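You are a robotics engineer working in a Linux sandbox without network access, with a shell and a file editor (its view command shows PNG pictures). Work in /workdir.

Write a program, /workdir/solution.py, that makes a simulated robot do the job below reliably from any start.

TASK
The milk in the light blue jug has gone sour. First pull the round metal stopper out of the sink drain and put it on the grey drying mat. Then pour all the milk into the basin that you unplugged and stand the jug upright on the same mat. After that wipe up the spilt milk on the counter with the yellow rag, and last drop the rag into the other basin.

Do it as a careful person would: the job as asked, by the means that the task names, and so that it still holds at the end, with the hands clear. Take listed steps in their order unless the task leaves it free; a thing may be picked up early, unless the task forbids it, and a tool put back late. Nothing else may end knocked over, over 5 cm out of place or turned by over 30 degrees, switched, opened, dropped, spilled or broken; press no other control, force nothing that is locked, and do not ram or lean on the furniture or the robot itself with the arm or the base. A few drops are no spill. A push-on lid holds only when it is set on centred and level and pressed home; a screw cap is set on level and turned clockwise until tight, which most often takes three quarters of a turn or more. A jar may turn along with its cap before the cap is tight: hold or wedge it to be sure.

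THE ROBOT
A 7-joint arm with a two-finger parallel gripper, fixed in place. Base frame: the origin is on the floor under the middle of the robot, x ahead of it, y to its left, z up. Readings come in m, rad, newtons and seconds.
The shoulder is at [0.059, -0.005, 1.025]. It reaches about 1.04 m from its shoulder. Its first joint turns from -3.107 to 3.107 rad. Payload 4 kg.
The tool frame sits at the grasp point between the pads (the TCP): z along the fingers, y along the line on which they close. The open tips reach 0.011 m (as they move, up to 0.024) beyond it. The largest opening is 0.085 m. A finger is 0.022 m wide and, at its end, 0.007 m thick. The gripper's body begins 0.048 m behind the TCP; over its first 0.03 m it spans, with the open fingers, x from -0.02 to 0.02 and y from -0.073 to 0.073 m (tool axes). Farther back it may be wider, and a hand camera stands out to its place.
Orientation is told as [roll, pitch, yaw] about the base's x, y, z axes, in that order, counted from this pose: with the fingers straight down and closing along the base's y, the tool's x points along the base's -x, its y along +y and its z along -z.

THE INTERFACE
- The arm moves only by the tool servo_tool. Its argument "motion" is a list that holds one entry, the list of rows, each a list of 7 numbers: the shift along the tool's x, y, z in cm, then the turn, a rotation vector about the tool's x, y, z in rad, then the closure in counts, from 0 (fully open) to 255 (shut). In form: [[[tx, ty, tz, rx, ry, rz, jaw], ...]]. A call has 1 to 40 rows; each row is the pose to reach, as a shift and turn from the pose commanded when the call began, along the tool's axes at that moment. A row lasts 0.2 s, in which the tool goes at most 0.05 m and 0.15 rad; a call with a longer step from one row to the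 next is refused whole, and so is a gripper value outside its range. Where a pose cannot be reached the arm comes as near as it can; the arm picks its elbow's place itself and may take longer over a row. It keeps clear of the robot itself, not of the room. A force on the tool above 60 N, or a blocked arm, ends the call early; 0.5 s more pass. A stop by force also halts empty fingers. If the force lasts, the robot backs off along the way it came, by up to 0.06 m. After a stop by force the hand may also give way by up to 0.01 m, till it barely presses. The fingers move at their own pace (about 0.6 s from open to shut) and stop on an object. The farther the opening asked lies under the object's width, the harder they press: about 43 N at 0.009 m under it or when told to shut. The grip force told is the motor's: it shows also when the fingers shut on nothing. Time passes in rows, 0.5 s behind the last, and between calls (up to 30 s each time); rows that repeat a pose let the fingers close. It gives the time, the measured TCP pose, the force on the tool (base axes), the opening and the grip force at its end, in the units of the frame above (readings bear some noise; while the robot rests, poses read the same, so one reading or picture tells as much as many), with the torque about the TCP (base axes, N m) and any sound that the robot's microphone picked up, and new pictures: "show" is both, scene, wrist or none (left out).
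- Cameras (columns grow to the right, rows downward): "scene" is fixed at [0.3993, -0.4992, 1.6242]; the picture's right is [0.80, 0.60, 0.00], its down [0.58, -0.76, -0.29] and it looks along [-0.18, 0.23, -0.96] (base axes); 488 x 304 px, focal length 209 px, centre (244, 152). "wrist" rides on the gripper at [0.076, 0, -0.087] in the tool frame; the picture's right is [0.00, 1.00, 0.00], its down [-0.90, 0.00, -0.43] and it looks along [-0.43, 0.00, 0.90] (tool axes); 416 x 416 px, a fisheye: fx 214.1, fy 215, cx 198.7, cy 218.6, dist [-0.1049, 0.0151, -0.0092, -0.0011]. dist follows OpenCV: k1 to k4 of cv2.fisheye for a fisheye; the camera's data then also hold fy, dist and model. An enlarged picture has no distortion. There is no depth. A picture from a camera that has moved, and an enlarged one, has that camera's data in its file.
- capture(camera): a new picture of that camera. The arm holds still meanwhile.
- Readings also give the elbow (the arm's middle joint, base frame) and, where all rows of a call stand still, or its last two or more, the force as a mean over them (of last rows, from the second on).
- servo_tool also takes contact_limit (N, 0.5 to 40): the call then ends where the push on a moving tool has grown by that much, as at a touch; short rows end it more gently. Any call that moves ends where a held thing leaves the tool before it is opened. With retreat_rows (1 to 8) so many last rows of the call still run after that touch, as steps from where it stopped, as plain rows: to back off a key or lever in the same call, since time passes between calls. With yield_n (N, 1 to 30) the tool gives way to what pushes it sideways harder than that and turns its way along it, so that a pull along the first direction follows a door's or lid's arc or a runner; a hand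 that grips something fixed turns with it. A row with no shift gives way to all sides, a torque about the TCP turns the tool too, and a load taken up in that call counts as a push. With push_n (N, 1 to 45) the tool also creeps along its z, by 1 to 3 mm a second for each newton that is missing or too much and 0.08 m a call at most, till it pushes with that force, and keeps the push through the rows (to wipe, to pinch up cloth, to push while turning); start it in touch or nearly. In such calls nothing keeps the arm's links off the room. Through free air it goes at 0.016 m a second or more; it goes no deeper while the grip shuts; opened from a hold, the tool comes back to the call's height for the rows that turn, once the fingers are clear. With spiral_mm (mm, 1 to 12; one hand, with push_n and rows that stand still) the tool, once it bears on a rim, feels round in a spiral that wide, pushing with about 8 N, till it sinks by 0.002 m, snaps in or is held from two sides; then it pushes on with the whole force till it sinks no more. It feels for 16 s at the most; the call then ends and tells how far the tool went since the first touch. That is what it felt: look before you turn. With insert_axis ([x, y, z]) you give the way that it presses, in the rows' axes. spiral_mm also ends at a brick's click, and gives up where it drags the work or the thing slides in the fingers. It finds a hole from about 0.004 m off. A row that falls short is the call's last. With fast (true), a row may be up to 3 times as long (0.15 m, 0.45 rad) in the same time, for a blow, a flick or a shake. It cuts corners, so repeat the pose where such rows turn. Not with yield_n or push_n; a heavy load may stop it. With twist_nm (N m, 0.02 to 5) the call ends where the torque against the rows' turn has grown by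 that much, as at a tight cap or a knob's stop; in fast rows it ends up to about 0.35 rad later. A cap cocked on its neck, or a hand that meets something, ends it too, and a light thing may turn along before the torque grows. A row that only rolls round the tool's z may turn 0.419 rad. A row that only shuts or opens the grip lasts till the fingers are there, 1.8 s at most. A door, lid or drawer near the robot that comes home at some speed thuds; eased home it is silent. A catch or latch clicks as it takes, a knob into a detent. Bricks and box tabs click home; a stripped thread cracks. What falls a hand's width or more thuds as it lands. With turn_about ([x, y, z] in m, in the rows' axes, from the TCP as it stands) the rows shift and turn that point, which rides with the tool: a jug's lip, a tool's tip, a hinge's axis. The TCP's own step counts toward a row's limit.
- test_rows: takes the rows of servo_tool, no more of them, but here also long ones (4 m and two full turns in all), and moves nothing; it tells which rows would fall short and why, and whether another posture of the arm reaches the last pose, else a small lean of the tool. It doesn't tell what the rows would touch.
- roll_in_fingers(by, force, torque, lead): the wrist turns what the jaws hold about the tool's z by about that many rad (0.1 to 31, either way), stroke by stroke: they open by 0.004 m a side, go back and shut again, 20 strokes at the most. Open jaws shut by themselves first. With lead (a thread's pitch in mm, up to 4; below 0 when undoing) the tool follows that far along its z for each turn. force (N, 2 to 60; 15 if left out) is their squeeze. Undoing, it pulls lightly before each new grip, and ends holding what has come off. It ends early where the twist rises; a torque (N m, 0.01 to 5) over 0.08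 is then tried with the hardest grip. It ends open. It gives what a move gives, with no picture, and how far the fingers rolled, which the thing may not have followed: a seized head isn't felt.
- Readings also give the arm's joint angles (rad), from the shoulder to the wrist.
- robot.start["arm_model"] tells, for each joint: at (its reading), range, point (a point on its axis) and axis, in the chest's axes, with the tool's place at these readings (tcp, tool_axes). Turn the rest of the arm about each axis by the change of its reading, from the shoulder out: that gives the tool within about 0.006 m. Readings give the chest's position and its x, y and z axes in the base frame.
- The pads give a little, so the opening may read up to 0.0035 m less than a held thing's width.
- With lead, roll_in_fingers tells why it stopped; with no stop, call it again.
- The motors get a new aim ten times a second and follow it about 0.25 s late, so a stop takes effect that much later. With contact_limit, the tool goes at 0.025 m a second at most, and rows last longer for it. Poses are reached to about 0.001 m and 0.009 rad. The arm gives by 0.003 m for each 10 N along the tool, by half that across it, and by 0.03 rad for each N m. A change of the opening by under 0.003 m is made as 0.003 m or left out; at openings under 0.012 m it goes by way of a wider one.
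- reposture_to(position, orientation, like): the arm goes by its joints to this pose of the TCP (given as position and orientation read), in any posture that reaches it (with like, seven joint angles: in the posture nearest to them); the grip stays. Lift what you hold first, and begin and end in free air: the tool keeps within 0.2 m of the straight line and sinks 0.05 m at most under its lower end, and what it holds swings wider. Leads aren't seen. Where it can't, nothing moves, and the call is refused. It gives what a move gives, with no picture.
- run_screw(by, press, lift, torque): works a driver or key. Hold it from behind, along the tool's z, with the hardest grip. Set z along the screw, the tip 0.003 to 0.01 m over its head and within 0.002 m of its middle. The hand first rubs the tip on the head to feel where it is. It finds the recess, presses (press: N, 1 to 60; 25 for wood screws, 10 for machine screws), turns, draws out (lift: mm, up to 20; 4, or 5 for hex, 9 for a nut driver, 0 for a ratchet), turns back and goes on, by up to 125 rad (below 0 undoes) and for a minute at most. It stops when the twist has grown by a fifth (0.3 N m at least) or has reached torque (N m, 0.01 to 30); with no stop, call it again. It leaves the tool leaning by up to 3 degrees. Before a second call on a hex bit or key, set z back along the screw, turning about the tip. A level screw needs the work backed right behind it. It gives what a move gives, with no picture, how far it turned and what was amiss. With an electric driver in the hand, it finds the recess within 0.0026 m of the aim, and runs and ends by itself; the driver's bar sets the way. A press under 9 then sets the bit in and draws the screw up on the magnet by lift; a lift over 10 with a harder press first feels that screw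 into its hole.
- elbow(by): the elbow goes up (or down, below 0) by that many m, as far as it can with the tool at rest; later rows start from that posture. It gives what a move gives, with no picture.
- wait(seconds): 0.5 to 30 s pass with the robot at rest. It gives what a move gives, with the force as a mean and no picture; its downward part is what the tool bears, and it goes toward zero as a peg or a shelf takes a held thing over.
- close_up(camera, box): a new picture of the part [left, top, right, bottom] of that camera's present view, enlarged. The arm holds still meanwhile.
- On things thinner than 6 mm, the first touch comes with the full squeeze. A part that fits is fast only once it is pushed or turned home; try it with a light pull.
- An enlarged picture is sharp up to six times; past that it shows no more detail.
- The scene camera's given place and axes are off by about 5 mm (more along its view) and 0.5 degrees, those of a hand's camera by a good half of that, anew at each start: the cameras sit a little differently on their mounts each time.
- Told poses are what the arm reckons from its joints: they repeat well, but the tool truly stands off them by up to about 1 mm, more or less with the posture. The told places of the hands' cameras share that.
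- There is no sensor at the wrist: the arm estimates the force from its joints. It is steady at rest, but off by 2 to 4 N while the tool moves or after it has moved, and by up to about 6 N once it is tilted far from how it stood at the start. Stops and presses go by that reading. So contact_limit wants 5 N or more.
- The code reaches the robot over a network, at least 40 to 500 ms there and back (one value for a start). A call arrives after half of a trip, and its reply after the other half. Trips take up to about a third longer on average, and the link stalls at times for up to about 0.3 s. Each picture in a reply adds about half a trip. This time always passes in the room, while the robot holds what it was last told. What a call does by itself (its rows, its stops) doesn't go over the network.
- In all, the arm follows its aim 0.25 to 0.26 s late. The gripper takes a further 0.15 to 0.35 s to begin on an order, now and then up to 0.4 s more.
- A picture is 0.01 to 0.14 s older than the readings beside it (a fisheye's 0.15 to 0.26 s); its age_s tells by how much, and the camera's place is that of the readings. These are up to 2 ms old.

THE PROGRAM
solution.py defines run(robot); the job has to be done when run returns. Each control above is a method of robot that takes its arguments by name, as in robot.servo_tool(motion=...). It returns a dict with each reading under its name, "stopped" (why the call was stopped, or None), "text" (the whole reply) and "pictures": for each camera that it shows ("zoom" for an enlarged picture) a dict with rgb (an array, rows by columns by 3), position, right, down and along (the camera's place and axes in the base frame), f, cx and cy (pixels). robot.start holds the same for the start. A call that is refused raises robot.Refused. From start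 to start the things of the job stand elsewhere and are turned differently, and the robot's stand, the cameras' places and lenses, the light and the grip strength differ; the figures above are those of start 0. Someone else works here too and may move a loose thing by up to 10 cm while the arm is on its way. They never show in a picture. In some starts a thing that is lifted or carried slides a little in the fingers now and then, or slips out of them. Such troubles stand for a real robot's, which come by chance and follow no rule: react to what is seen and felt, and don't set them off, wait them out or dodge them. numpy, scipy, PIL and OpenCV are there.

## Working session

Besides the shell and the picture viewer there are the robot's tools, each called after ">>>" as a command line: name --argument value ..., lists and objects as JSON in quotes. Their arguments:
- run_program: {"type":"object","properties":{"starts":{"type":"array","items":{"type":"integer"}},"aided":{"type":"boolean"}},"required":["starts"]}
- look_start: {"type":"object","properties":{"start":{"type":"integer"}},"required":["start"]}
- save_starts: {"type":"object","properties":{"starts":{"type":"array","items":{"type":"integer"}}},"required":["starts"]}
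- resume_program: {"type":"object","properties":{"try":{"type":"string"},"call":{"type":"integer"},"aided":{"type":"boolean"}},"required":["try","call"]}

Start 0 reads:
clock: 0.0
position: [0.3183, -0.2004, 1.2086]
orientation: [0.0, 0.0, 0.0]
force: [0.0, 0.0, 0.0]
wrist_torque: [0.0, 0.0, 0.0]
width: 0.0853
grasp_force: 0.2
joint angles: [-0.208, 0.042, 0.492, 1.299, -0.021, 1.806, -2.447]
elbow: [0.0789, -0.01, 1.445]
chest position: [-0.0, -0.0001, 1.0247]
chest axes: [[1.0, 0.0004, 0.0], [-0.0004, 1.0, 0.0], [0.0, 0.0, 1.0]]
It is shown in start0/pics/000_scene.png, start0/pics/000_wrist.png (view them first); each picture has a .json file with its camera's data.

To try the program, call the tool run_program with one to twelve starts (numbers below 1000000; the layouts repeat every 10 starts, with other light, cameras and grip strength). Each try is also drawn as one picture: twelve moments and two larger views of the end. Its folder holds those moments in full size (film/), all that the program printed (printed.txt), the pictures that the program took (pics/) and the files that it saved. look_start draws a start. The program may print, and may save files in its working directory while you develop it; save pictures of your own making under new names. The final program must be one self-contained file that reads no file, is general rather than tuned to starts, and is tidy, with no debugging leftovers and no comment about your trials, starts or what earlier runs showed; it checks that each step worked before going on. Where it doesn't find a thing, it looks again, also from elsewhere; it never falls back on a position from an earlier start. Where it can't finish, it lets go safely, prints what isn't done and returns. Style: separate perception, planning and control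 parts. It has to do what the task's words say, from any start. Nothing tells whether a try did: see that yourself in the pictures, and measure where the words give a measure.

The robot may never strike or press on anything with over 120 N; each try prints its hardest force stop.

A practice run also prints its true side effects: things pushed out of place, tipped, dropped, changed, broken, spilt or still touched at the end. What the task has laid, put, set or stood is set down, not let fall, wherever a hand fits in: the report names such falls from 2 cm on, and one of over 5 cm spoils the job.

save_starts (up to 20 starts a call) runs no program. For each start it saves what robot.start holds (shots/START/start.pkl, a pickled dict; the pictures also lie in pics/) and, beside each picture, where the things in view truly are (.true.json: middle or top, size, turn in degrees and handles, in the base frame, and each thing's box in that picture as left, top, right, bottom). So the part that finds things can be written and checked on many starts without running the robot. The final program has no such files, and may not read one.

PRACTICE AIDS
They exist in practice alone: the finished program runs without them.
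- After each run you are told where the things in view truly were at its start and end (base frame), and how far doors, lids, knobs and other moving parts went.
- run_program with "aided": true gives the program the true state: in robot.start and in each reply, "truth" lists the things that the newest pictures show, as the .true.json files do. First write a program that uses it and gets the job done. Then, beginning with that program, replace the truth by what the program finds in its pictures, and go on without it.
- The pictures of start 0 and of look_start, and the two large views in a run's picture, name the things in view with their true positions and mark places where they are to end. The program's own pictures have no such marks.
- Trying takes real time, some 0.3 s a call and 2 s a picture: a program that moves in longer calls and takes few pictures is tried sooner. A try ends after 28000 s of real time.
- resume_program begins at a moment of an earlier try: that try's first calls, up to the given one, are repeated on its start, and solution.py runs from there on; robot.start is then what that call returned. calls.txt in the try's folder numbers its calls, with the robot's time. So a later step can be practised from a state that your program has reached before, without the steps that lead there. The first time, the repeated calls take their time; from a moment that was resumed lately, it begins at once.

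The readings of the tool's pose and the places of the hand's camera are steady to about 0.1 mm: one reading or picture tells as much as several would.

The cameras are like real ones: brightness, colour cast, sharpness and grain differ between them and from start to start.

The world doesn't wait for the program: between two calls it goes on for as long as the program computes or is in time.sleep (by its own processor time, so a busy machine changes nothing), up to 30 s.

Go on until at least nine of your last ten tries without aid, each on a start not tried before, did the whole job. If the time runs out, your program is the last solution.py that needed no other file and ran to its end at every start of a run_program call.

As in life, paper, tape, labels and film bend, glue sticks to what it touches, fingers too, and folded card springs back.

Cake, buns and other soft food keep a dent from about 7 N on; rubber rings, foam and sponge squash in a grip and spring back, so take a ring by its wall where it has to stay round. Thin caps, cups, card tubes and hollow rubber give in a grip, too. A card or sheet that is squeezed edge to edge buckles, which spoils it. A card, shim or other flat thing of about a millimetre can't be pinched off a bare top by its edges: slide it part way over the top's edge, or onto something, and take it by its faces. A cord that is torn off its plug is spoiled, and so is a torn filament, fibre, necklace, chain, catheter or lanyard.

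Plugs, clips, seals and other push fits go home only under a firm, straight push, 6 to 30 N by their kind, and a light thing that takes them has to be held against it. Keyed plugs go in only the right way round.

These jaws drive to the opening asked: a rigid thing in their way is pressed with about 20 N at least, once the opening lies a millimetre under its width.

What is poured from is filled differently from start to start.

```bash
cd /workdir; ls -laR . | head -50; cat start0/pics/*.json; nproc; free -g; python3 -c "import cv2, numpy, scipy; print(cv2.__version__, numpy.__version__, scipy.__version__)"
```

```text
.:
total 16
drwxr-xr-x  4 agent agent 4096 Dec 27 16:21 .
drwxr-xr-x 22 root  root  4096 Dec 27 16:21 ..
drwxr-xr-x  2 agent agent 4096 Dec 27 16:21 pics
drwxr-xr-x  3 agent agent 4096 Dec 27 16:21 start0

./pics:
total 8
drwxr-xr-x 2 agent agent 4096 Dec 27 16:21 .
drwxr-xr-x 4 agent agent 4096 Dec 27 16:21 ..

./start0:
total 12
drwxr-xr-x 3 agent agent 4096 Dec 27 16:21 .
drwxr-xr-x 4 agent agent 4096 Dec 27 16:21 ..
drwxr-xr-x 2 agent agent 4096 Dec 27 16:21 pics

./start0/pics:
total 568
drwxr-xr-x 2 agent agent   4096 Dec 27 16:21 .
drwxr-xr-x 3 agent agent   4096 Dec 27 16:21 ..
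-rw-r--r-- 1 agent agent    197 Jan  1  1970 000_scene.json
-rw-r--r-- 1 agent agent 292671 Jan  1  1970 000_scene.png
-rw-r--r-- 1 agent agent    274 Jan  1  1970 000_wrist.json
-rw-r--r-- 1 agent agent 266460 Jan  1  1970 000_wrist.png
{"position": [0.3993, -0.4992, 1.6242], "right": [0.798, 0.6027, 0.0], "down": [0.5767, -0.7636, -0.2906], "along": [-0.1751, 0.2319, -0.9568], "f": 209.4, "cx": 244.0, "cy": 152.0, "age_s": 0.078}{"position": [0.2404, -0.2006, 1.2942], "right": [-0.0006, 1.0, -0.0009], "down": [0.9029, 0.0009, 0.4298], "along": [0.4298, -0.0006, -0.9029], "f": 214.1, "cx": 198.7, "cy": 218.6, "fy": 215.0, "dist": [-0.1049, 0.0151, -0.0092, -0.0011], "model": "fisheye", "age_s": 0.2}2
               total        used        free      shared  buff/cache   available
Mem:               3           0           3           0           0           3
Swap:              0           0           0
4.12.0 2.3.5 1.16.1
```

View /workdir/start0/pics/000_scene.png

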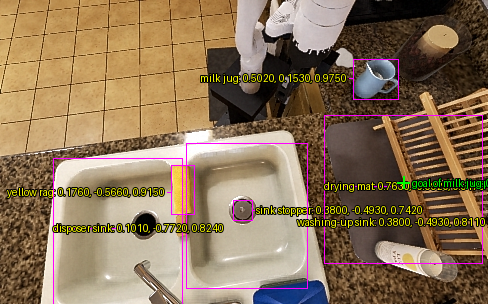

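View /workdir/start0/pics/000_wrist.png

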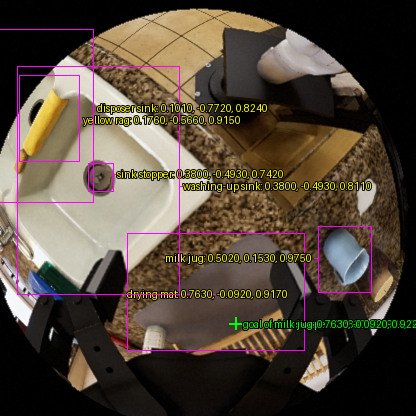

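>>> save_starts --starts '[0,1,2,3,4,5,6,7,8,9,10,11,12,13,14,15,16,17,18,19]'

```text
shots/0: start.pkl, pics/000_scene.true.json, pics/000_wrist.true.json
shots/1: start.pkl, pics/000_scene.true.json, pics/000_wrist.true.json
shots/2: start.pkl, pics/000_scene.true.json, pics/000_wrist.true.json
shots/3: start.pkl, pics/000_scene.true.json, pics/000_wrist.true.json
shots/4: start.pkl, pics/000_scene.true.json, pics/000_wrist.true.json
shots/5: start.pkl, pics/000_scene.true.json, pics/000_wrist.true.json
shots/6: start.pkl, pics/000_scene.true.json, pics/000_wrist.true.json
shots/7: start.pkl, pics/000_scene.true.json, pics/000_wrist.true.json
shots/8: start.pkl, pics/000_scene.true.json, pics/000_wrist.true.json
shots/9: start.pkl, pics/000_scene.true.json, pics/000_wrist.true.json
shots/10: start.pkl, pics/000_scene.true.json, pics/000_wrist.true.json
shots/11: start.pkl, pics/000_scene.true.json, pics/000_wrist.true.json
shots/12: start.pkl, pics/000_scene.true.json, pics/000_wrist.true.json
shots/13: start.pkl, pics/000_scene.true.json, pics/000_wrist.true.json
shots/14: start.pkl, pics/000_scene.true.json, pics/000_wrist.true.json
shots/15: start.pkl, pics/000_scene.true.json, pics/000_wrist.true.json
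shots/16: start.pkl, pics/000_scene.true.json, pics/000_wrist.true.json
shots/17: start.pkl, pics/000_scene.true.json, pics/000_wrist.true.json
shots/18: start.pkl, pics/000_scene.true.json, pics/000_wrist.true.json
shots/19: start.pkl, pics/000_scene.true.json, pics/000_wrist.true.json
```

>>> look_start --start 1

```text
clock: 0.0
position: [0.3299, 0.1814, 1.165]
orientation: [0.0, 0.0, 0.0]
force: [0.0, 0.0, 0.0]
wrist_torque: [0.0, 0.0, 0.0]
width: 0.0853
grasp_force: 0.1
joint angles: [0.354, 0.037, -0.244, 1.443, 0.009, 1.663, 2.545]
elbow: [0.075, 0.0001, 1.4451]
chest position: [0.0001, 0.0, 1.0249]
chest axes: [[1.0, 0.0, 0.0], [0.0, 1.0, 0.0], [0.0, 0.0, 1.0]]
pictures: runs/002_start1/pics/000_scene.png, runs/002_start1/pics/000_wrist.png
```

```bash
cd /workdir; ls shots/0 shots/0/pics; cat shots/0/pics/000_scene.true.json; echo; cat shots/0/pics/000_wrist.true.json; python3 -c "
import pickle
d=pickle.load(open('shots/0/start.pkl','rb'))
for k,v in d.items():
    if k=='pictures':
        for c,p in v.items(): print(c,{a:(b if a!='rgb' else b.shape) for a,b in p.items()})
    else: print(k,':',v)
"
```

```text
shots/0:
pics
start.pkl

shots/0/pics:
000_scene.json
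000_scene.png
000_scene.true.json
000_wrist.json
000_wrist.png
000_wrist.true.json
{"time_s": 0.0, "things": [{"name": "sink stopper", "centre": [0.38, -0.493, 0.742], "size": [0.078, 0.078, 0.033], "yaw": -45.0, "tilt": 0, "foot_top_z": [0.726, 0.759], "handles": [[0.38, -0.493, 0.752]], "box": [233, 200, 252, 220]}, {"name": "drying mat", "centre": [0.763, -0.092, 0.917], "size": [0.47, 0.45, 0.004], "yaw": -46.0, "tilt": 0, "foot_top_z": [0.915, 0.919], "box": [324, 115, 482, 263]}, {"name": "milk jug", "centre": [0.502, 0.153, 0.975], "size": [0.137, 0.092, 0.12], "yaw": 9.0, "tilt": 0, "foot_top_z": [0.915, 1.035], "handles": [[0.563, 0.163, 0.98]], "box": [353, 59, 398, 99]}, {"name": "washing-up sink", "centre": [0.38, -0.493, 0.811], "size": [0.434, 0.374, 0.208], "yaw": -45.0, "tilt": 0, "foot_top_z": [0.707, 0.915], "box": [186, 143, 307, 288]}, {"name": "yellow rag", "centre": [0.176, -0.566, 0.915], "corners": [[0.254, -0.603, 0.912], [0.145, -0.49, 0.894], [0.098, -0.528, 0.884], [0.207, -0.639, 0.881]], "top_z": 0.936, "own_corners": [[0.098, -0.528, 0.884], [0.207, -0.639, 0.881], [0.253, -0.602, 0.896], [0.145, -0.49, 0.894]], "lies_open": 0.47, "box": [171, 165, 194, 214]}, {"name": "disposer sink", "centre": [0.101, -0.772, 0.824], "size": [0.434, 0.388, 0.182], "yaw": -45.0, "tilt": 0, "foot_top_z": [0.733, 0.915], "box": [53, 158, 182, 304]}]}
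{"time_s": 0.0, "things": [{"name": "sink stopper", "centre": [0.38, -0.493, 0.742], "size": [0.078, 0.078, 0.033], "yaw": -45.0, "tilt": 0, "foot_top_z": [0.726, 0.759], "handles": [[0.38, -0.493, 0.752]], "box": [88, 163, 113, 191]}, {"name": "drying mat", "centre": [0.763, -0.092, 0.917], "size": [0.47, 0.45, 0.004], "yaw": -46.0, "tilt": 0, "foot_top_z": [0.915, 0.919], "box": [127, 233, 304, 350]}, {"name": "milk jug", "centre": [0.502, 0.153, 0.975], "size": [0.137, 0.092, 0.12], "yaw": 9.0, "tilt": 0, "foot_top_z": [0.915, 1.035], "handles": [[0.563, 0.163, 0.98]], "box": [318, 226, 371, 292]}, {"name": "washing-up sink", "centre": [0.38, -0.493, 0.811], "size": [0.434, 0.374, 0.208], "yaw": -45.0, "tilt": 0, "foot_top_z": [0.707, 0.915], "box": [17, 66, 179, 294]}, {"name": "yellow rag", "centre": [0.176, -0.566, 0.915], "corners": [[0.254, -0.603, 0.912], [0.145, -0.49, 0.894], [0.098, -0.528, 0.884], [0.207, -0.639, 0.881]], "top_z": 0.936, "own_corners": [[0.098, -0.528, 0.884], [0.207, -0.639, 0.881], [0.253, -0.602, 0.896], [0.145, -0.49, 0.894]], "lies_open": 0.47, "box": [19, 75, 79, 161]}, {"name": "disposer sink", "centre": [0.101, -0.772, 0.824], "size": [0.434, 0.388, 0.182], "yaw": -45.0, "tilt": 0, "foot_top_z": [0.733, 0.915], "box": [-11, 29, 93, 202]}]}stopped : None
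text : clock: 0.0
position: [0.3183, -0.2004, 1.2086]
orientation: [0.0, 0.0, 0.0]
force: [0.0, 0.0, 0.0]
wrist_torque: [0.0, 0.0, 0.0]
width: 0.0853
grasp_force: 0.2
joint angles: [-0.208, 0.042, 0.492, 1.299, -0.021, 1.806, -2.447]
elbow: [0.0789, -0.01, 1.445]
chest position: [-0.0, -0.0001, 1.0247]
chest axes: [[1.0, 0.0004, 0.0], [-0.0004, 1.0, 0.0], [0.0, 0.0, 1.0]]
clock : 0.0
position : [0.3183, -0.2004, 1.2086]
orientation : [0.0, 0.0, 0.0]
force : [0.0, 0.0, 0.0]
wrist_torque : [0.0, 0.0, 0.0]
width : 0.0853
grasp_force : 0.2
joint angles : [-0.208, 0.042, 0.492, 1.299, -0.021, 1.806, -2.447]
elbow : [0.0789, -0.01, 1.445]
chest position : [-0.0, -0.0001, 1.0247]
chest axes : [[1.0, 0.0004, 0.0], [-0.0004, 1.0, 0.0], [0.0, 0.0, 1.0]]
scene {'position': array([ 0.3993, -0.4992,  1.6242]), 'right': array([0.798 , 0.6027, 0.    ]), 'down': array([ 0.5767, -0.7636, -0.2906]), 'along': array([-0.1751,  0.2319, -0.9568]), 'f': 209.4, 'cx': 244.0, 'cy': 152.0, 'age_s': 0.078, 'rgb': (304, 488, 3)}
wrist {'position': array([ 0.2404, -0.2006,  1.2942]), 'right': array([-6.e-04,  1.e+00, -9.e-04]), 'down': array([9.029e-01, 9.000e-04, 4.298e-01]), 'along': array([ 4.298e-01, -6.000e-04, -9.029e-01]), 'f': 214.1, 'cx': 198.7, 'cy': 218.6, 'fy': 215.0, 'dist': array([-0.1049,  0.0151, -0.0092, -0.0011]), 'model': 'fisheye', 'age_s': 0.2, 'rgb': (416, 416, 3)}
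arm_model : {'at': [-0.20717, 0.04189, 0.49271, 1.2987, -0.02025, 1.80624, -2.4466], 'range': [[-3.05433, 3.05433], [-2.19911, 2.19911], [-3.05433, 3.05433], [0.03491, 2.53073], [-3.05433, 3.05433], [-2.04204, 2.04204], [-3.05433, 3.05433]], 'point': [[0.06, 0.0, -0.1284], [0.0589, -0.0053, 0.0], [0.0662, -0.0133, 0.2102], [0.079, -0.0102, 0.4203], [0.2388, -0.1351, 0.4687], [0.318, -0.2009, 0.4934], [0.3181, -0.2008, 0.3259]], 'axis': [[0.0, 0.0, 1.0], [0.2057, 0.9786, 0.0], [-0.041, 0.0086, -0.9991], [0.6437, 0.765, -0.0198], [-0.7471, 0.6226, -0.2329], [0.6402, 0.7682, -0.0001], [0.0003, -0.0002, 1.0]], 'slides': [False, False, False, False, False, False, False], 'tcp': [0.318, -0.2008, 0.1839], 'tool_axes': [[-1.0, -0.0003, 0.0003], [-0.0003, 1.0, 0.0002], [-0.0003, 0.0002, -1.0]]}
```

```bash
cd /workdir; mkdir -p v; python3 -c "
import pickle,cv2,numpy as np
for g in range(3):
    ims=[]
    for s in range(g*4,g*4+4):
        d=pickle.load(open(f'shots/{s}/start.pkl','rb'))
        im=cv2.resize(d['pictures']['scene']['rgb'][:,:,::-1],None,fx=2,fy=2,interpolation=cv2.INTER_CUBIC)
        cv2.putText(im,str(s),(10,30),0,1,(0,0,255),2)
        ims.append(im)
    cv2.imwrite(f'v/scenes{g}.png',np.vstack([np.hstack(ims[:2]),np.hstack(ims[2:])]))
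"
```

```text
(no output)
```

View /workdir/v/scenes0.png

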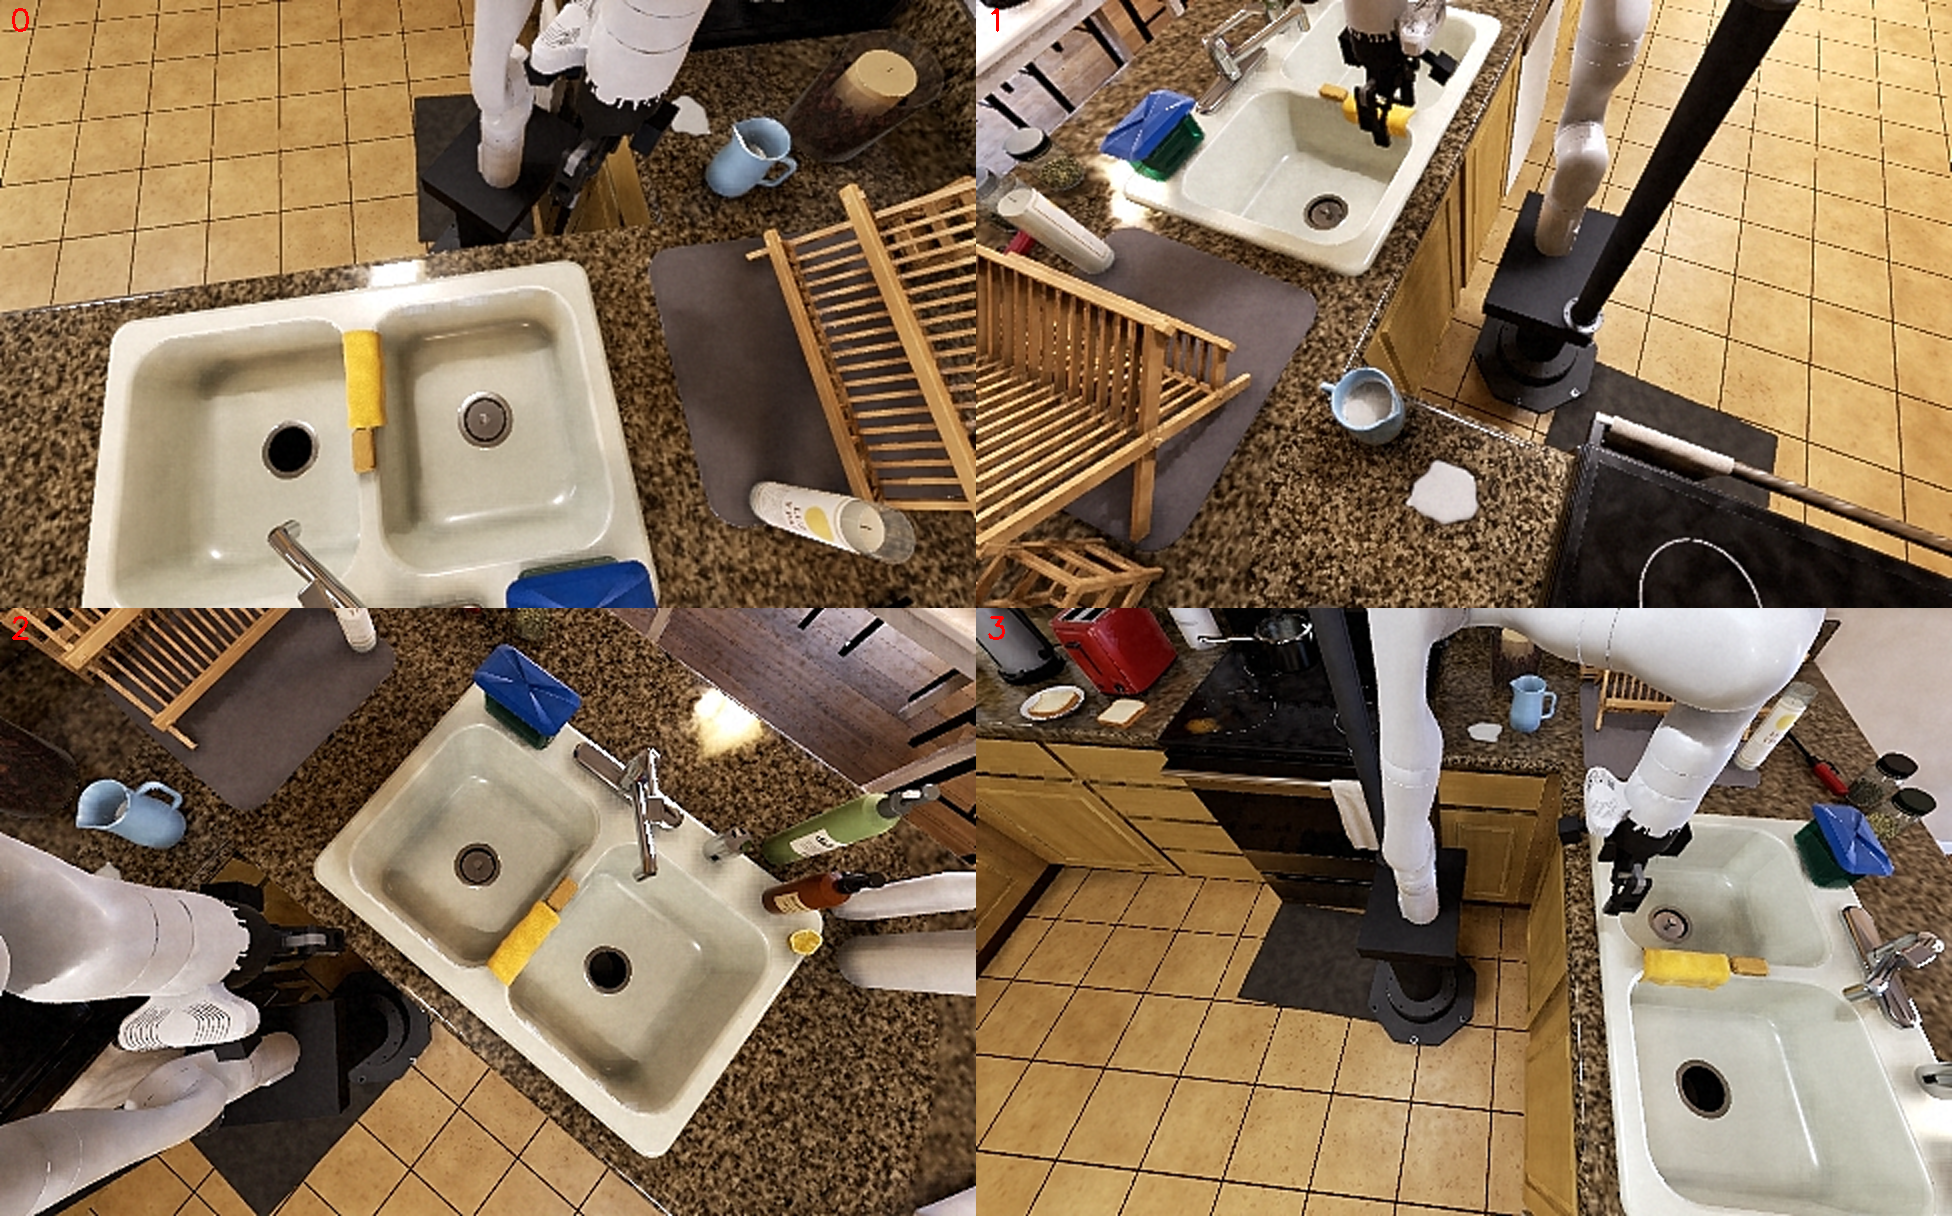

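View /workdir/v/scenes1.png

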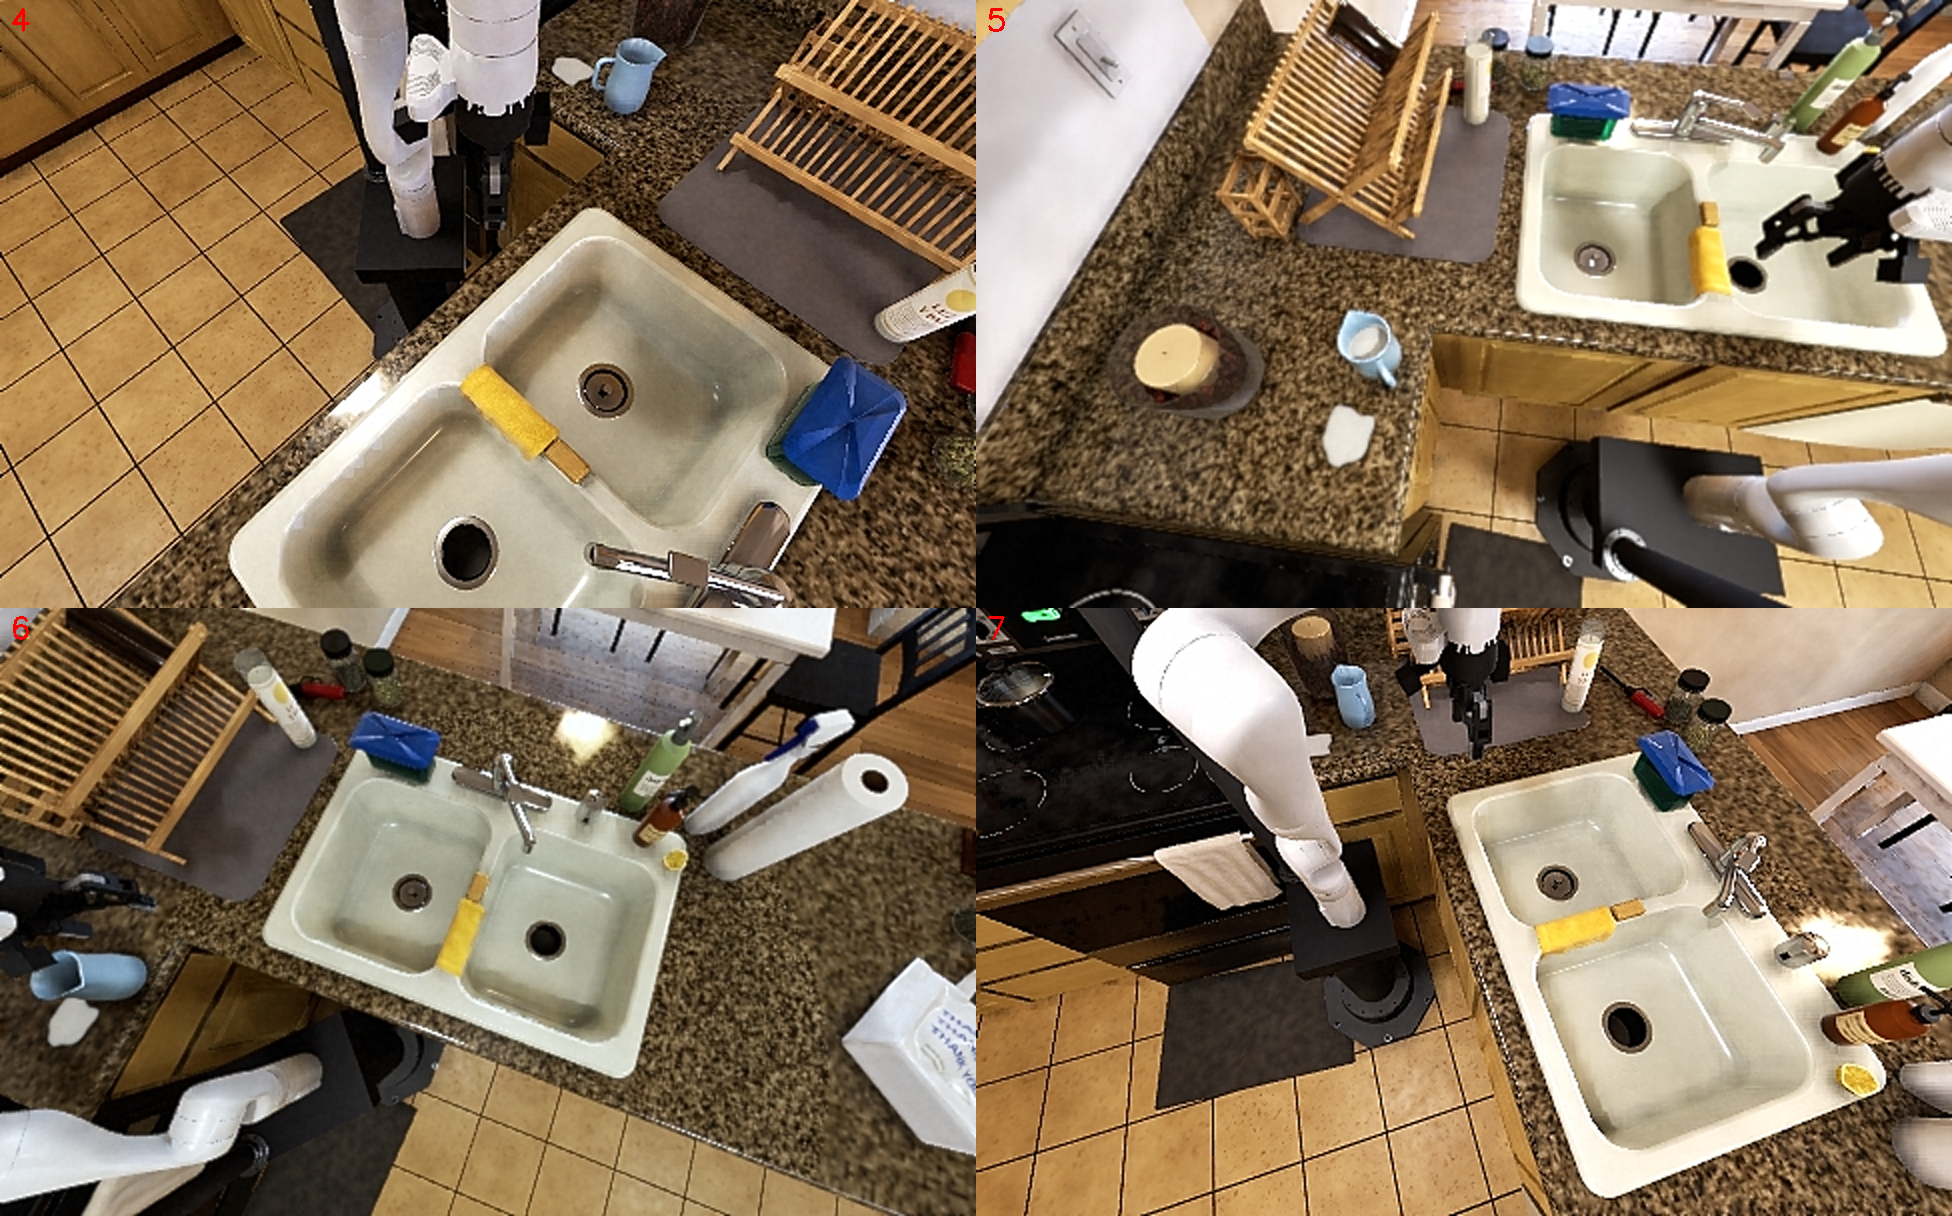

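View /workdir/v/scenes2.png

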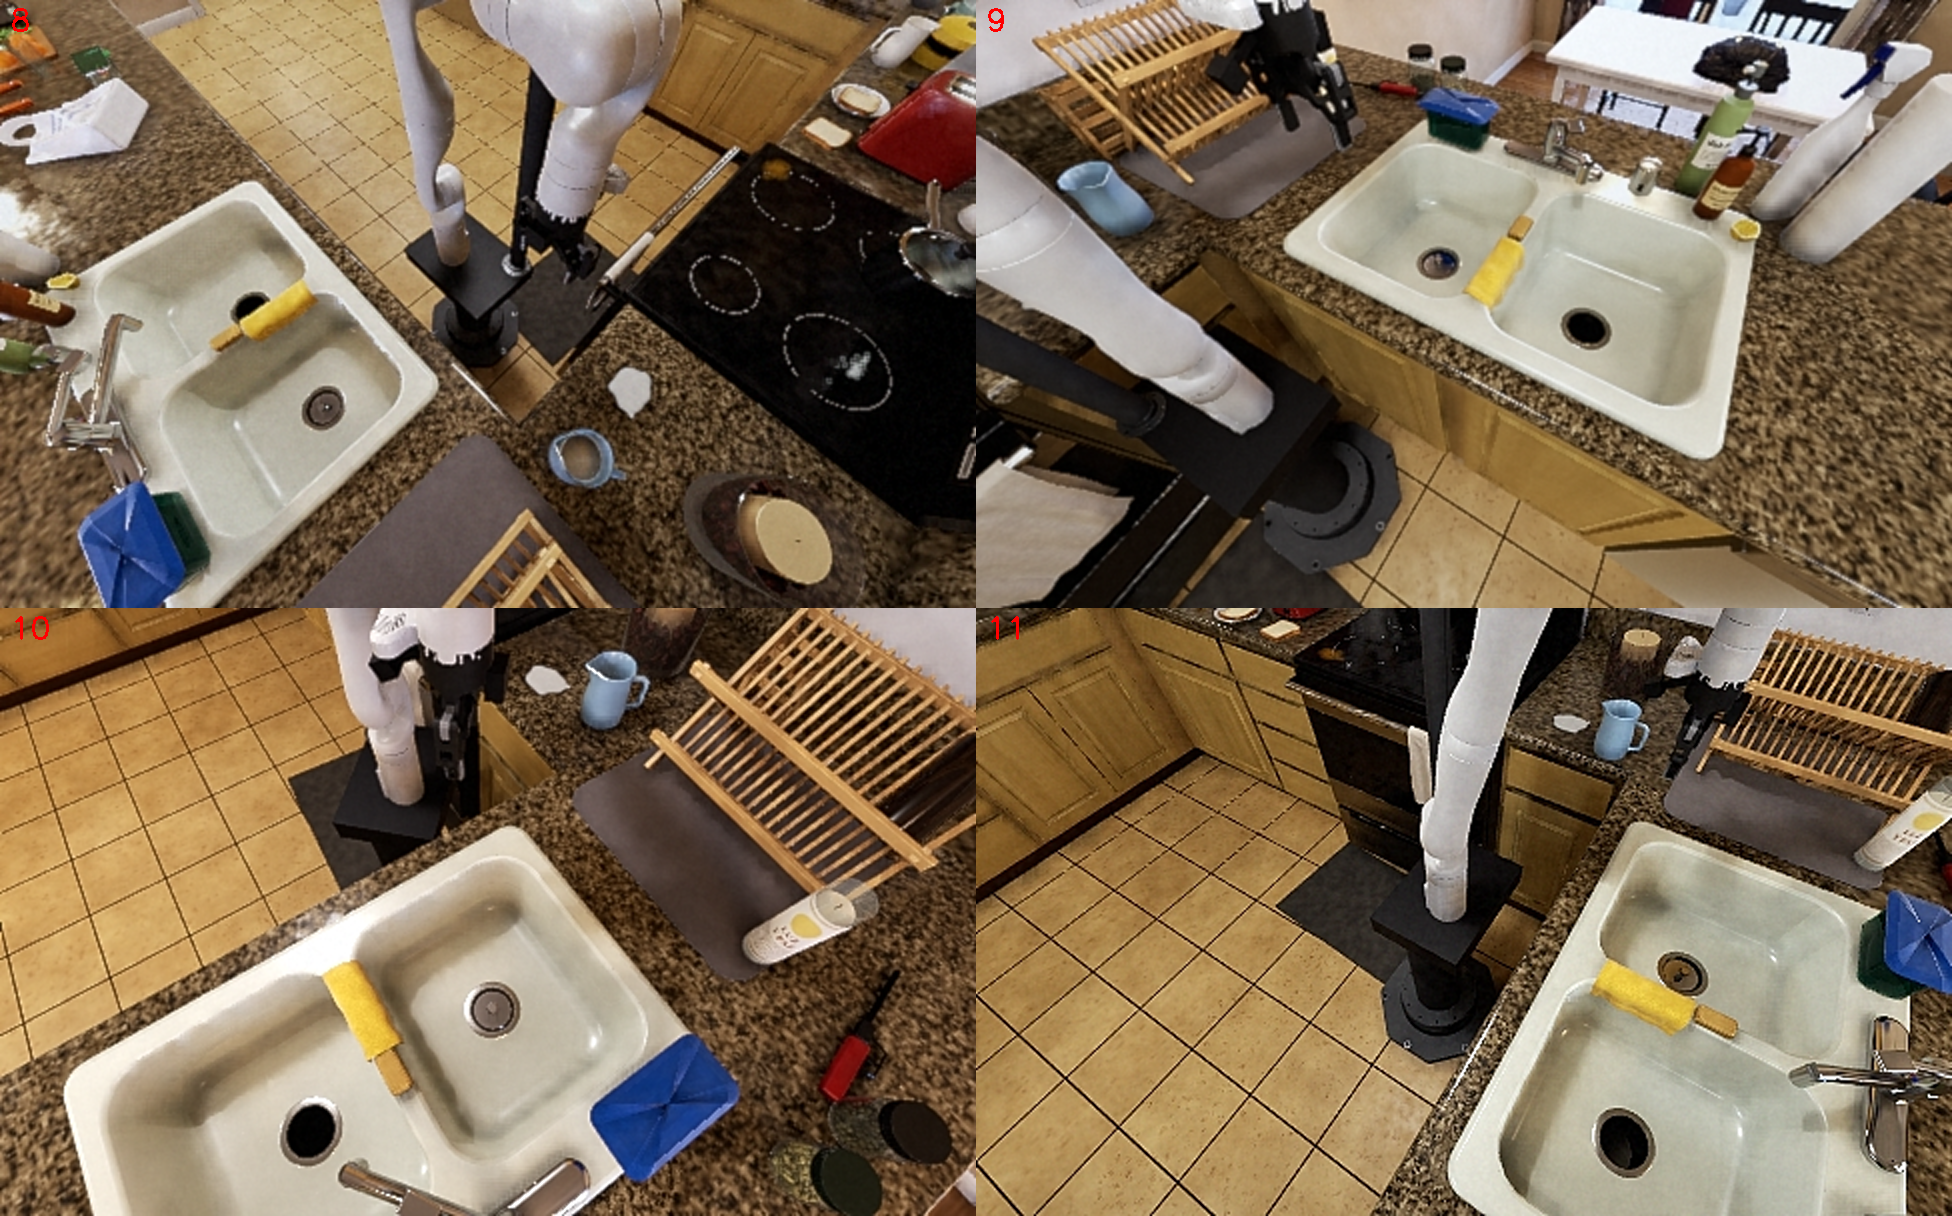

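```bash
cd /workdir; python3 -c "
import pickle,json,numpy as np
for s in range(20):
    d=pickle.load(open(f'shots/{s}/start.pkl','rb'))
    t=json.load(open(f'shots/{s}/pics/000_scene.true.json'))
    print(s,'tcp',d['position'],'cam',d['pictures']['scene']['position'],d['pictures']['scene']['along'],d['pictures']['scene']['f'],'sh',d['arm_model']['point'][1], d['chest position'])
    if s<12:
      for x in t['things']:
        print('    ',x['name'],x['centre'],x.get('size'),x.get('yaw'),x.get('handles',''),x.get('corners',''),x.get('top_z',''))
"
```

```text
0 tcp [0.3183, -0.2004, 1.2086] cam [ 0.3993 -0.4992  1.6242] [-0.1751  0.2319 -0.9568] 209.4 sh [0.0589, -0.0053, 0.0] [-0.0, -0.0001, 1.0247]
     sink stopper [0.38, -0.493, 0.742] [0.078, 0.078, 0.033] -45.0 [[0.38, -0.493, 0.752]]  
     drying mat [0.763, -0.092, 0.917] [0.47, 0.45, 0.004] -46.0   
     milk jug [0.502, 0.153, 0.975] [0.137, 0.092, 0.12] 9.0 [[0.563, 0.163, 0.98]]  
     washing-up sink [0.38, -0.493, 0.811] [0.434, 0.374, 0.208] -45.0   
     yellow rag [0.176, -0.566, 0.915] None None  [[0.254, -0.603, 0.912], [0.145, -0.49, 0.894], [0.098, -0.528, 0.884], [0.207, -0.639, 0.881]] 0.936
     disposer sink [0.101, -0.772, 0.824] [0.434, 0.388, 0.182] -45.0   
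1 tcp [0.3299, 0.1814, 1.165] cam [0.0506 0.6485 1.6244] [ 0.1575 -0.4091 -0.8988] 218.0 sh [0.0619, -0.005, 0.0] [0.0001, 0.0, 1.0249]
     sink stopper [0.617, 0.12, 0.742] [0.078, 0.078, 0.033] 0.0 [[0.617, 0.12, 0.752]]  
     drying mat [0.646, 0.615, 0.917] [0.47, 0.45, 0.004] -1.0   
     milk jug [0.239, 0.554, 0.975] [0.137, 0.092, 0.12] 0.0 [[0.3, 0.554, 0.98]]  
     washing-up sink [0.617, 0.12, 0.811] [0.434, 0.374, 0.208] 0.0   
     yellow rag [0.524, -0.076, 0.915] None None  [[0.605, -0.047, 0.912], [0.448, -0.044, 0.894], [0.443, -0.104, 0.884], [0.598, -0.106, 0.881]] 0.936
     disposer sink [0.617, -0.275, 0.824] [0.434, 0.388, 0.182] 0.0   
2 tcp [0.2568, -0.274, 1.1968] cam [ 0.2204 -0.5     1.6241] [ 0.1131 -0.0111 -0.9935] 185.7 sh [0.0569, -0.0044, 0.0] [0.0001, -0.0, 1.025]
     sink stopper [0.451, -0.493, 0.742] [0.078, 0.078, 0.033] -45.0 [[0.451, -0.493, 0.752]]  
     drying mat [0.867, -0.059, 0.917] [0.47, 0.45, 0.004] -46.0   
     milk jug [0.549, 0.107, 0.975] [0.137, 0.092, 0.12] -52.0 [[0.587, 0.059, 0.98]]  
     washing-up sink [0.451, -0.493, 0.811] [0.434, 0.374, 0.208] -45.0   
     yellow rag [0.246, -0.566, 0.915] None None  [[0.324, -0.602, 0.912], [0.215, -0.49, 0.894], [0.169, -0.528, 0.884], [0.278, -0.639, 0.881]] 0.936
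     disposer sink [0.171, -0.772, 0.824] [0.434, 0.388, 0.182] -45.0   
3 tcp [0.4007, -0.1646, 1.1655] cam [ 0.2198 -0.4982  1.6245] [-0.0512  0.491  -0.8697] 187.7 sh [0.0599, -0.0054, 0.0] [-0.0001, 0.0001, 1.0249]
     sink stopper [0.717, 0.02, 0.742] [0.078, 0.078, 0.033] 0.0 [[0.717, 0.02, 0.752]]  
     drying mat [0.705, 0.581, 0.917] [0.47, 0.45, 0.004] -1.0   
     milk jug [0.312, 0.562, 0.975] [0.137, 0.092, 0.12] 1.0 [[0.373, 0.563, 0.98]]  
     washing-up sink [0.717, 0.02, 0.811] [0.434, 0.374, 0.208] 0.0   
     yellow rag [0.624, -0.176, 0.915] None None  [[0.705, -0.147, 0.912], [0.548, -0.144, 0.894], [0.543, -0.204, 0.884], [0.698, -0.206, 0.881]] 0.936
     disposer sink [0.717, -0.375, 0.824] [0.434, 0.388, 0.182] 0.0   
     loofah scrubber [0.74, -0.174, 0.938] None None  [[0.77, -0.16, 0.94], [0.71, -0.16, 0.94], [0.71, -0.188, 0.94], [0.77, -0.188, 0.94]] 0.948
4 tcp [0.2273, -0.2998, 1.2119] cam [ 0.22   -0.6484  1.6244] [ 0.0058  0.4293 -0.9031] 220.7 sh [0.0563, -0.0039, 0.0] [-0.0002, 0.0, 1.025]
     sink stopper [0.451, -0.422, 0.742] [0.078, 0.078, 0.033] -45.0 [[0.451, -0.422, 0.752]]  
     drying mat [0.858, -0.129, 0.917] [0.47, 0.45, 0.004] -46.0   
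     milk jug [0.52, 0.197, 0.975] [0.137, 0.092, 0.12] 170.0 [[0.46, 0.208, 0.98]]  
     washing-up sink [0.451, -0.422, 0.811] [0.434, 0.374, 0.208] -45.0   
     yellow rag [0.246, -0.495, 0.915] None None  [[0.324, -0.532, 0.912], [0.215, -0.419, 0.894], [0.169, -0.457, 0.884], [0.278, -0.569, 0.881]] 0.936
     disposer sink [0.171, -0.701, 0.824] [0.434, 0.388, 0.182] -45.0   
     loofah scrubber [0.33, -0.575, 0.938] None None  [[0.361, -0.586, 0.94], [0.319, -0.544, 0.94], [0.299, -0.565, 0.94], [0.341, -0.607, 0.94]] 0.948
5 tcp [0.3623, 0.1003, 1.2051] cam [0.0514 0.5002 1.6244] [ 0.4049  0.0496 -0.913 ] 189.9 sh [0.0647, 0.0027, 0.0] [0.0, -0.0, 1.0247]
     sink stopper [0.617, 0.22, 0.742] [0.078, 0.078, 0.033] 0.0 [[0.617, 0.22, 0.752]]  
     drying mat [0.699, 0.715, 0.917] [0.47, 0.45, 0.004] -1.0   
     milk jug [0.224, 0.686, 0.975] [0.137, 0.092, 0.12] -141.0 [[0.177, 0.647, 0.98]]  
     washing-up sink [0.617, 0.22, 0.811] [0.434, 0.374, 0.208] 0.0   
     yellow rag [0.524, 0.024, 0.915] None None  [[0.605, 0.053, 0.912], [0.448, 0.056, 0.894], [0.443, -0.004, 0.884], [0.598, -0.006, 0.881]] 0.936
     disposer sink [0.617, -0.175, 0.824] [0.434, 0.388, 0.182] 0.0   
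     loofah scrubber [0.64, 0.026, 0.938] None None  [[0.67, 0.04, 0.94], [0.61, 0.04, 0.94], [0.61, 0.012, 0.94], [0.67, 0.012, 0.94]] 0.948
6 tcp [0.373, -0.0532, 1.1655] cam [ 0.0507 -0.5003  1.6241] [ 0.2069 -0.0961 -0.9736] 163.0 sh [0.0558, 0.0033, 0.0] [0.0001, 0.0, 1.0248]
     sink stopper [0.38, -0.422, 0.742] [0.078, 0.078, 0.033] -45.0 [[0.38, -0.422, 0.752]]  
     drying mat [0.762, -0.104, 0.917] [0.47, 0.45, 0.004] -46.0   
     milk jug [0.405, 0.192, 0.975] [0.137, 0.092, 0.12] 47.0 [[0.447, 0.236, 0.98]]  
     washing-up sink [0.38, -0.422, 0.811] [0.434, 0.374, 0.208] -45.0   
     yellow rag [0.176, -0.495, 0.915] None None  [[0.254, -0.532, 0.912], [0.145, -0.419, 0.894], [0.098, -0.457, 0.884], [0.207, -0.569, 0.881]] 0.936
     disposer sink [0.101, -0.701, 0.824] [0.434, 0.388, 0.182] -45.0   
7 tcp [0.3763, -0.0144, 1.2161] cam [ 0.2204 -0.4985  1.6244] [ 0.1273  0.4235 -0.8969] 188.2 sh [0.0651, 0.0016, 0.0] [0.0001, 0.0001, 1.0245]
     sink stopper [0.617, -0.08, 0.742] [0.078, 0.078, 0.033] 0.0 [[0.617, -0.08, 0.752]]  
     drying mat [0.605, 0.498, 0.917] [0.47, 0.45, 0.004] -1.0   
     milk jug [0.225, 0.475, 0.975] [0.137, 0.092, 0.12] -71.0 [[0.245, 0.417, 0.98]]  
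     washing-up sink [0.617, -0.08, 0.811] [0.434, 0.374, 0.208] 0.0   
     yellow rag [0.524, -0.276, 0.915] None None  [[0.605, -0.247, 0.912], [0.448, -0.244, 0.894], [0.443, -0.304, 0.884], [0.598, -0.306, 0.881]] 0.936
     disposer sink [0.617, -0.475, 0.824] [0.434, 0.388, 0.182] 0.0   
8 tcp [0.1174, 0.3573, 1.1653] cam [0.3989 0.4989 1.6244] [-0.3037 -0.3061 -0.9023] 163.0 sh [0.0653, -0.0009, 0.0] [0.0001, -0.0, 1.0245]
     sink stopper [0.617, 0.12, 0.742] [0.078, 0.078, 0.033] 0.0 [[0.617, 0.12, 0.752]]  
     drying mat [0.605, 0.663, 0.917] [0.47, 0.45, 0.004] -1.0   
     milk jug [0.276, 0.624, 0.975] [0.137, 0.092, 0.12] 112.0 [[0.253, 0.681, 0.98]]  
     washing-up sink [0.617, 0.12, 0.811] [0.434, 0.374, 0.208] 0.0   
     yellow rag [0.524, -0.076, 0.915] None None  [[0.605, -0.047, 0.912], [0.448, -0.044, 0.894], [0.443, -0.104, 0.884], [0.598, -0.106, 0.881]] 0.936
     disposer sink [0.617, -0.275, 0.824] [0.434, 0.388, 0.182] 0.0   
9 tcp [0.3647, -0.0919, 1.1907] cam [ 0.0518 -0.499   1.4647] [ 0.4955  0.2849 -0.8205] 183.4 sh [0.06, -0.0054, 0.0] [-0.0001, -0.0001, 1.0248]
     sink stopper [0.567, -0.13, 0.742] [0.078, 0.078, 0.033] 0.0 [[0.567, -0.13, 0.752]]  
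     drying mat [0.555, 0.436, 0.917] [0.47, 0.45, 0.004] -1.0   
     milk jug [0.215, 0.422, 0.975] [0.137, 0.092, 0.12] 90.0 [[0.215, 0.483, 0.98]]  
     washing-up sink [0.567, -0.13, 0.811] [0.434, 0.374, 0.208] 0.0   
     yellow rag [0.474, -0.326, 0.915] None None  [[0.555, -0.297, 0.912], [0.398, -0.294, 0.894], [0.393, -0.354, 0.884], [0.548, -0.356, 0.881]] 0.936
     disposer sink [0.567, -0.525, 0.824] [0.434, 0.388, 0.182] 0.0   
     loofah scrubber [0.59, -0.324, 0.938] None None  [[0.62, -0.31, 0.94], [0.56, -0.31, 0.94], [0.56, -0.338, 0.94], [0.62, -0.338, 0.94]] 0.948
10 tcp [0.2852, -0.2454, 1.1892] cam [ 0.3997 -0.6487  1.6243] [-0.0763  0.3685 -0.9265] 213.9 sh [0.0583, -0.0051, 0.0] [0.0, 0.0, 1.0248]
     sink stopper [0.38, -0.493, 0.742] [0.078, 0.078, 0.033] -45.0 [[0.38, -0.493, 0.752]]  
     drying mat [0.763, -0.092, 0.917] [0.47, 0.45, 0.004] -46.0   
     milk jug [0.502, 0.153, 0.975] [0.137, 0.092, 0.12] 9.0 [[0.563, 0.163, 0.98]]  
     washing-up sink [0.38, -0.493, 0.811] [0.434, 0.374, 0.208] -45.0   
     yellow rag [0.176, -0.566, 0.915] None None  [[0.254, -0.603, 0.912], [0.145, -0.49, 0.894], [0.098, -0.528, 0.884], [0.207, -0.639, 0.881]] 0.936
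     disposer sink [0.101, -0.772, 0.824] [0.434, 0.388, 0.182] -45.0   
11 tcp [0.397, 0.2318, 1.1651] cam [ 0.399  -0.4983  1.6246] [-0.2872  0.4727 -0.8331] 210.5 sh [0.0628, -0.0046, 0.0] [-0.0002, 0.0001, 1.0248]
     sink stopper [0.617, 0.12, 0.742] [0.078, 0.078, 0.033] 0.0 [[0.617, 0.12, 0.752]]  
     drying mat [0.646, 0.615, 0.917] [0.47, 0.45, 0.004] -1.0   
     milk jug [0.239, 0.554, 0.975] [0.137, 0.092, 0.12] 0.0 [[0.3, 0.554, 0.98]]  
     washing-up sink [0.617, 0.12, 0.811] [0.434, 0.374, 0.208] 0.0   
     yellow rag [0.524, -0.076, 0.915] None None  [[0.605, -0.047, 0.912], [0.448, -0.044, 0.894], [0.443, -0.104, 0.884], [0.598, -0.106, 0.881]] 0.936
     disposer sink [0.617, -0.275, 0.824] [0.434, 0.388, 0.182] 0.0   
12 tcp [0.2343, -0.2943, 1.1652] cam [ 0.3986 -0.4993  1.6244] [-0.379   0.2165 -0.8997] 163.0 sh [0.0554, -0.0027, 0.0] [0.0001, 0.0, 1.0249]
13 tcp [0.2125, 0.3111, 1.2025] cam [ 0.2217 -0.4988  1.6247] [ 0.4845  0.3302 -0.8101] 170.9 sh [0.065, -0.0019, 0.0] [-0.0, 0.0, 1.0248]
14 tcp [0.3769, -0.0036, 1.2108] cam [ 0.2198 -0.6485  1.4644] [-0.0675  0.4277 -0.9014] 163.0 sh [0.0652, 0.0012, 0.0] [-0.0001, -0.0001, 1.0247]
15 tcp [0.3764, 0.0052, 1.1649] cam [0.3995 0.4993 1.6241] [-0.1445 -0.1892 -0.9712] 163.0 sh [0.055, 0.002, 0.0] [-0.0001, 0.0, 1.0248]
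16 tcp [0.1702, -0.3352, 1.1656] cam [ 0.3991 -0.4989  1.6243] [-0.2774  0.3111 -0.909 ] 169.7 sh [0.0557, -0.0032, 0.0] [0.0, 0.0001, 1.025]
17 tcp [0.3974, -0.2307, 1.1652] cam [ 0.22   -0.6482  1.6245] [-0.0107  0.5142 -0.8576] 198.3 sh [0.058, -0.005, 0.0] [0.0002, -0.0001, 1.0247]
18 tcp [0.3726, 0.0555, 1.1647] cam [0.0519 0.4998 1.4645] [ 0.5155 -0.0531 -0.8553] 174.2 sh [0.065, 0.0019, 0.0] [-0.0001, 0.0, 1.0249]
19 tcp [0.4312, 0.1617, 1.1867] cam [ 0.222  -0.6492  1.6248] [ 0.573   0.2356 -0.785 ] 163.0 sh [0.0598, -0.0054, 0.0] [0.0001, 0.0, 1.0248]
```

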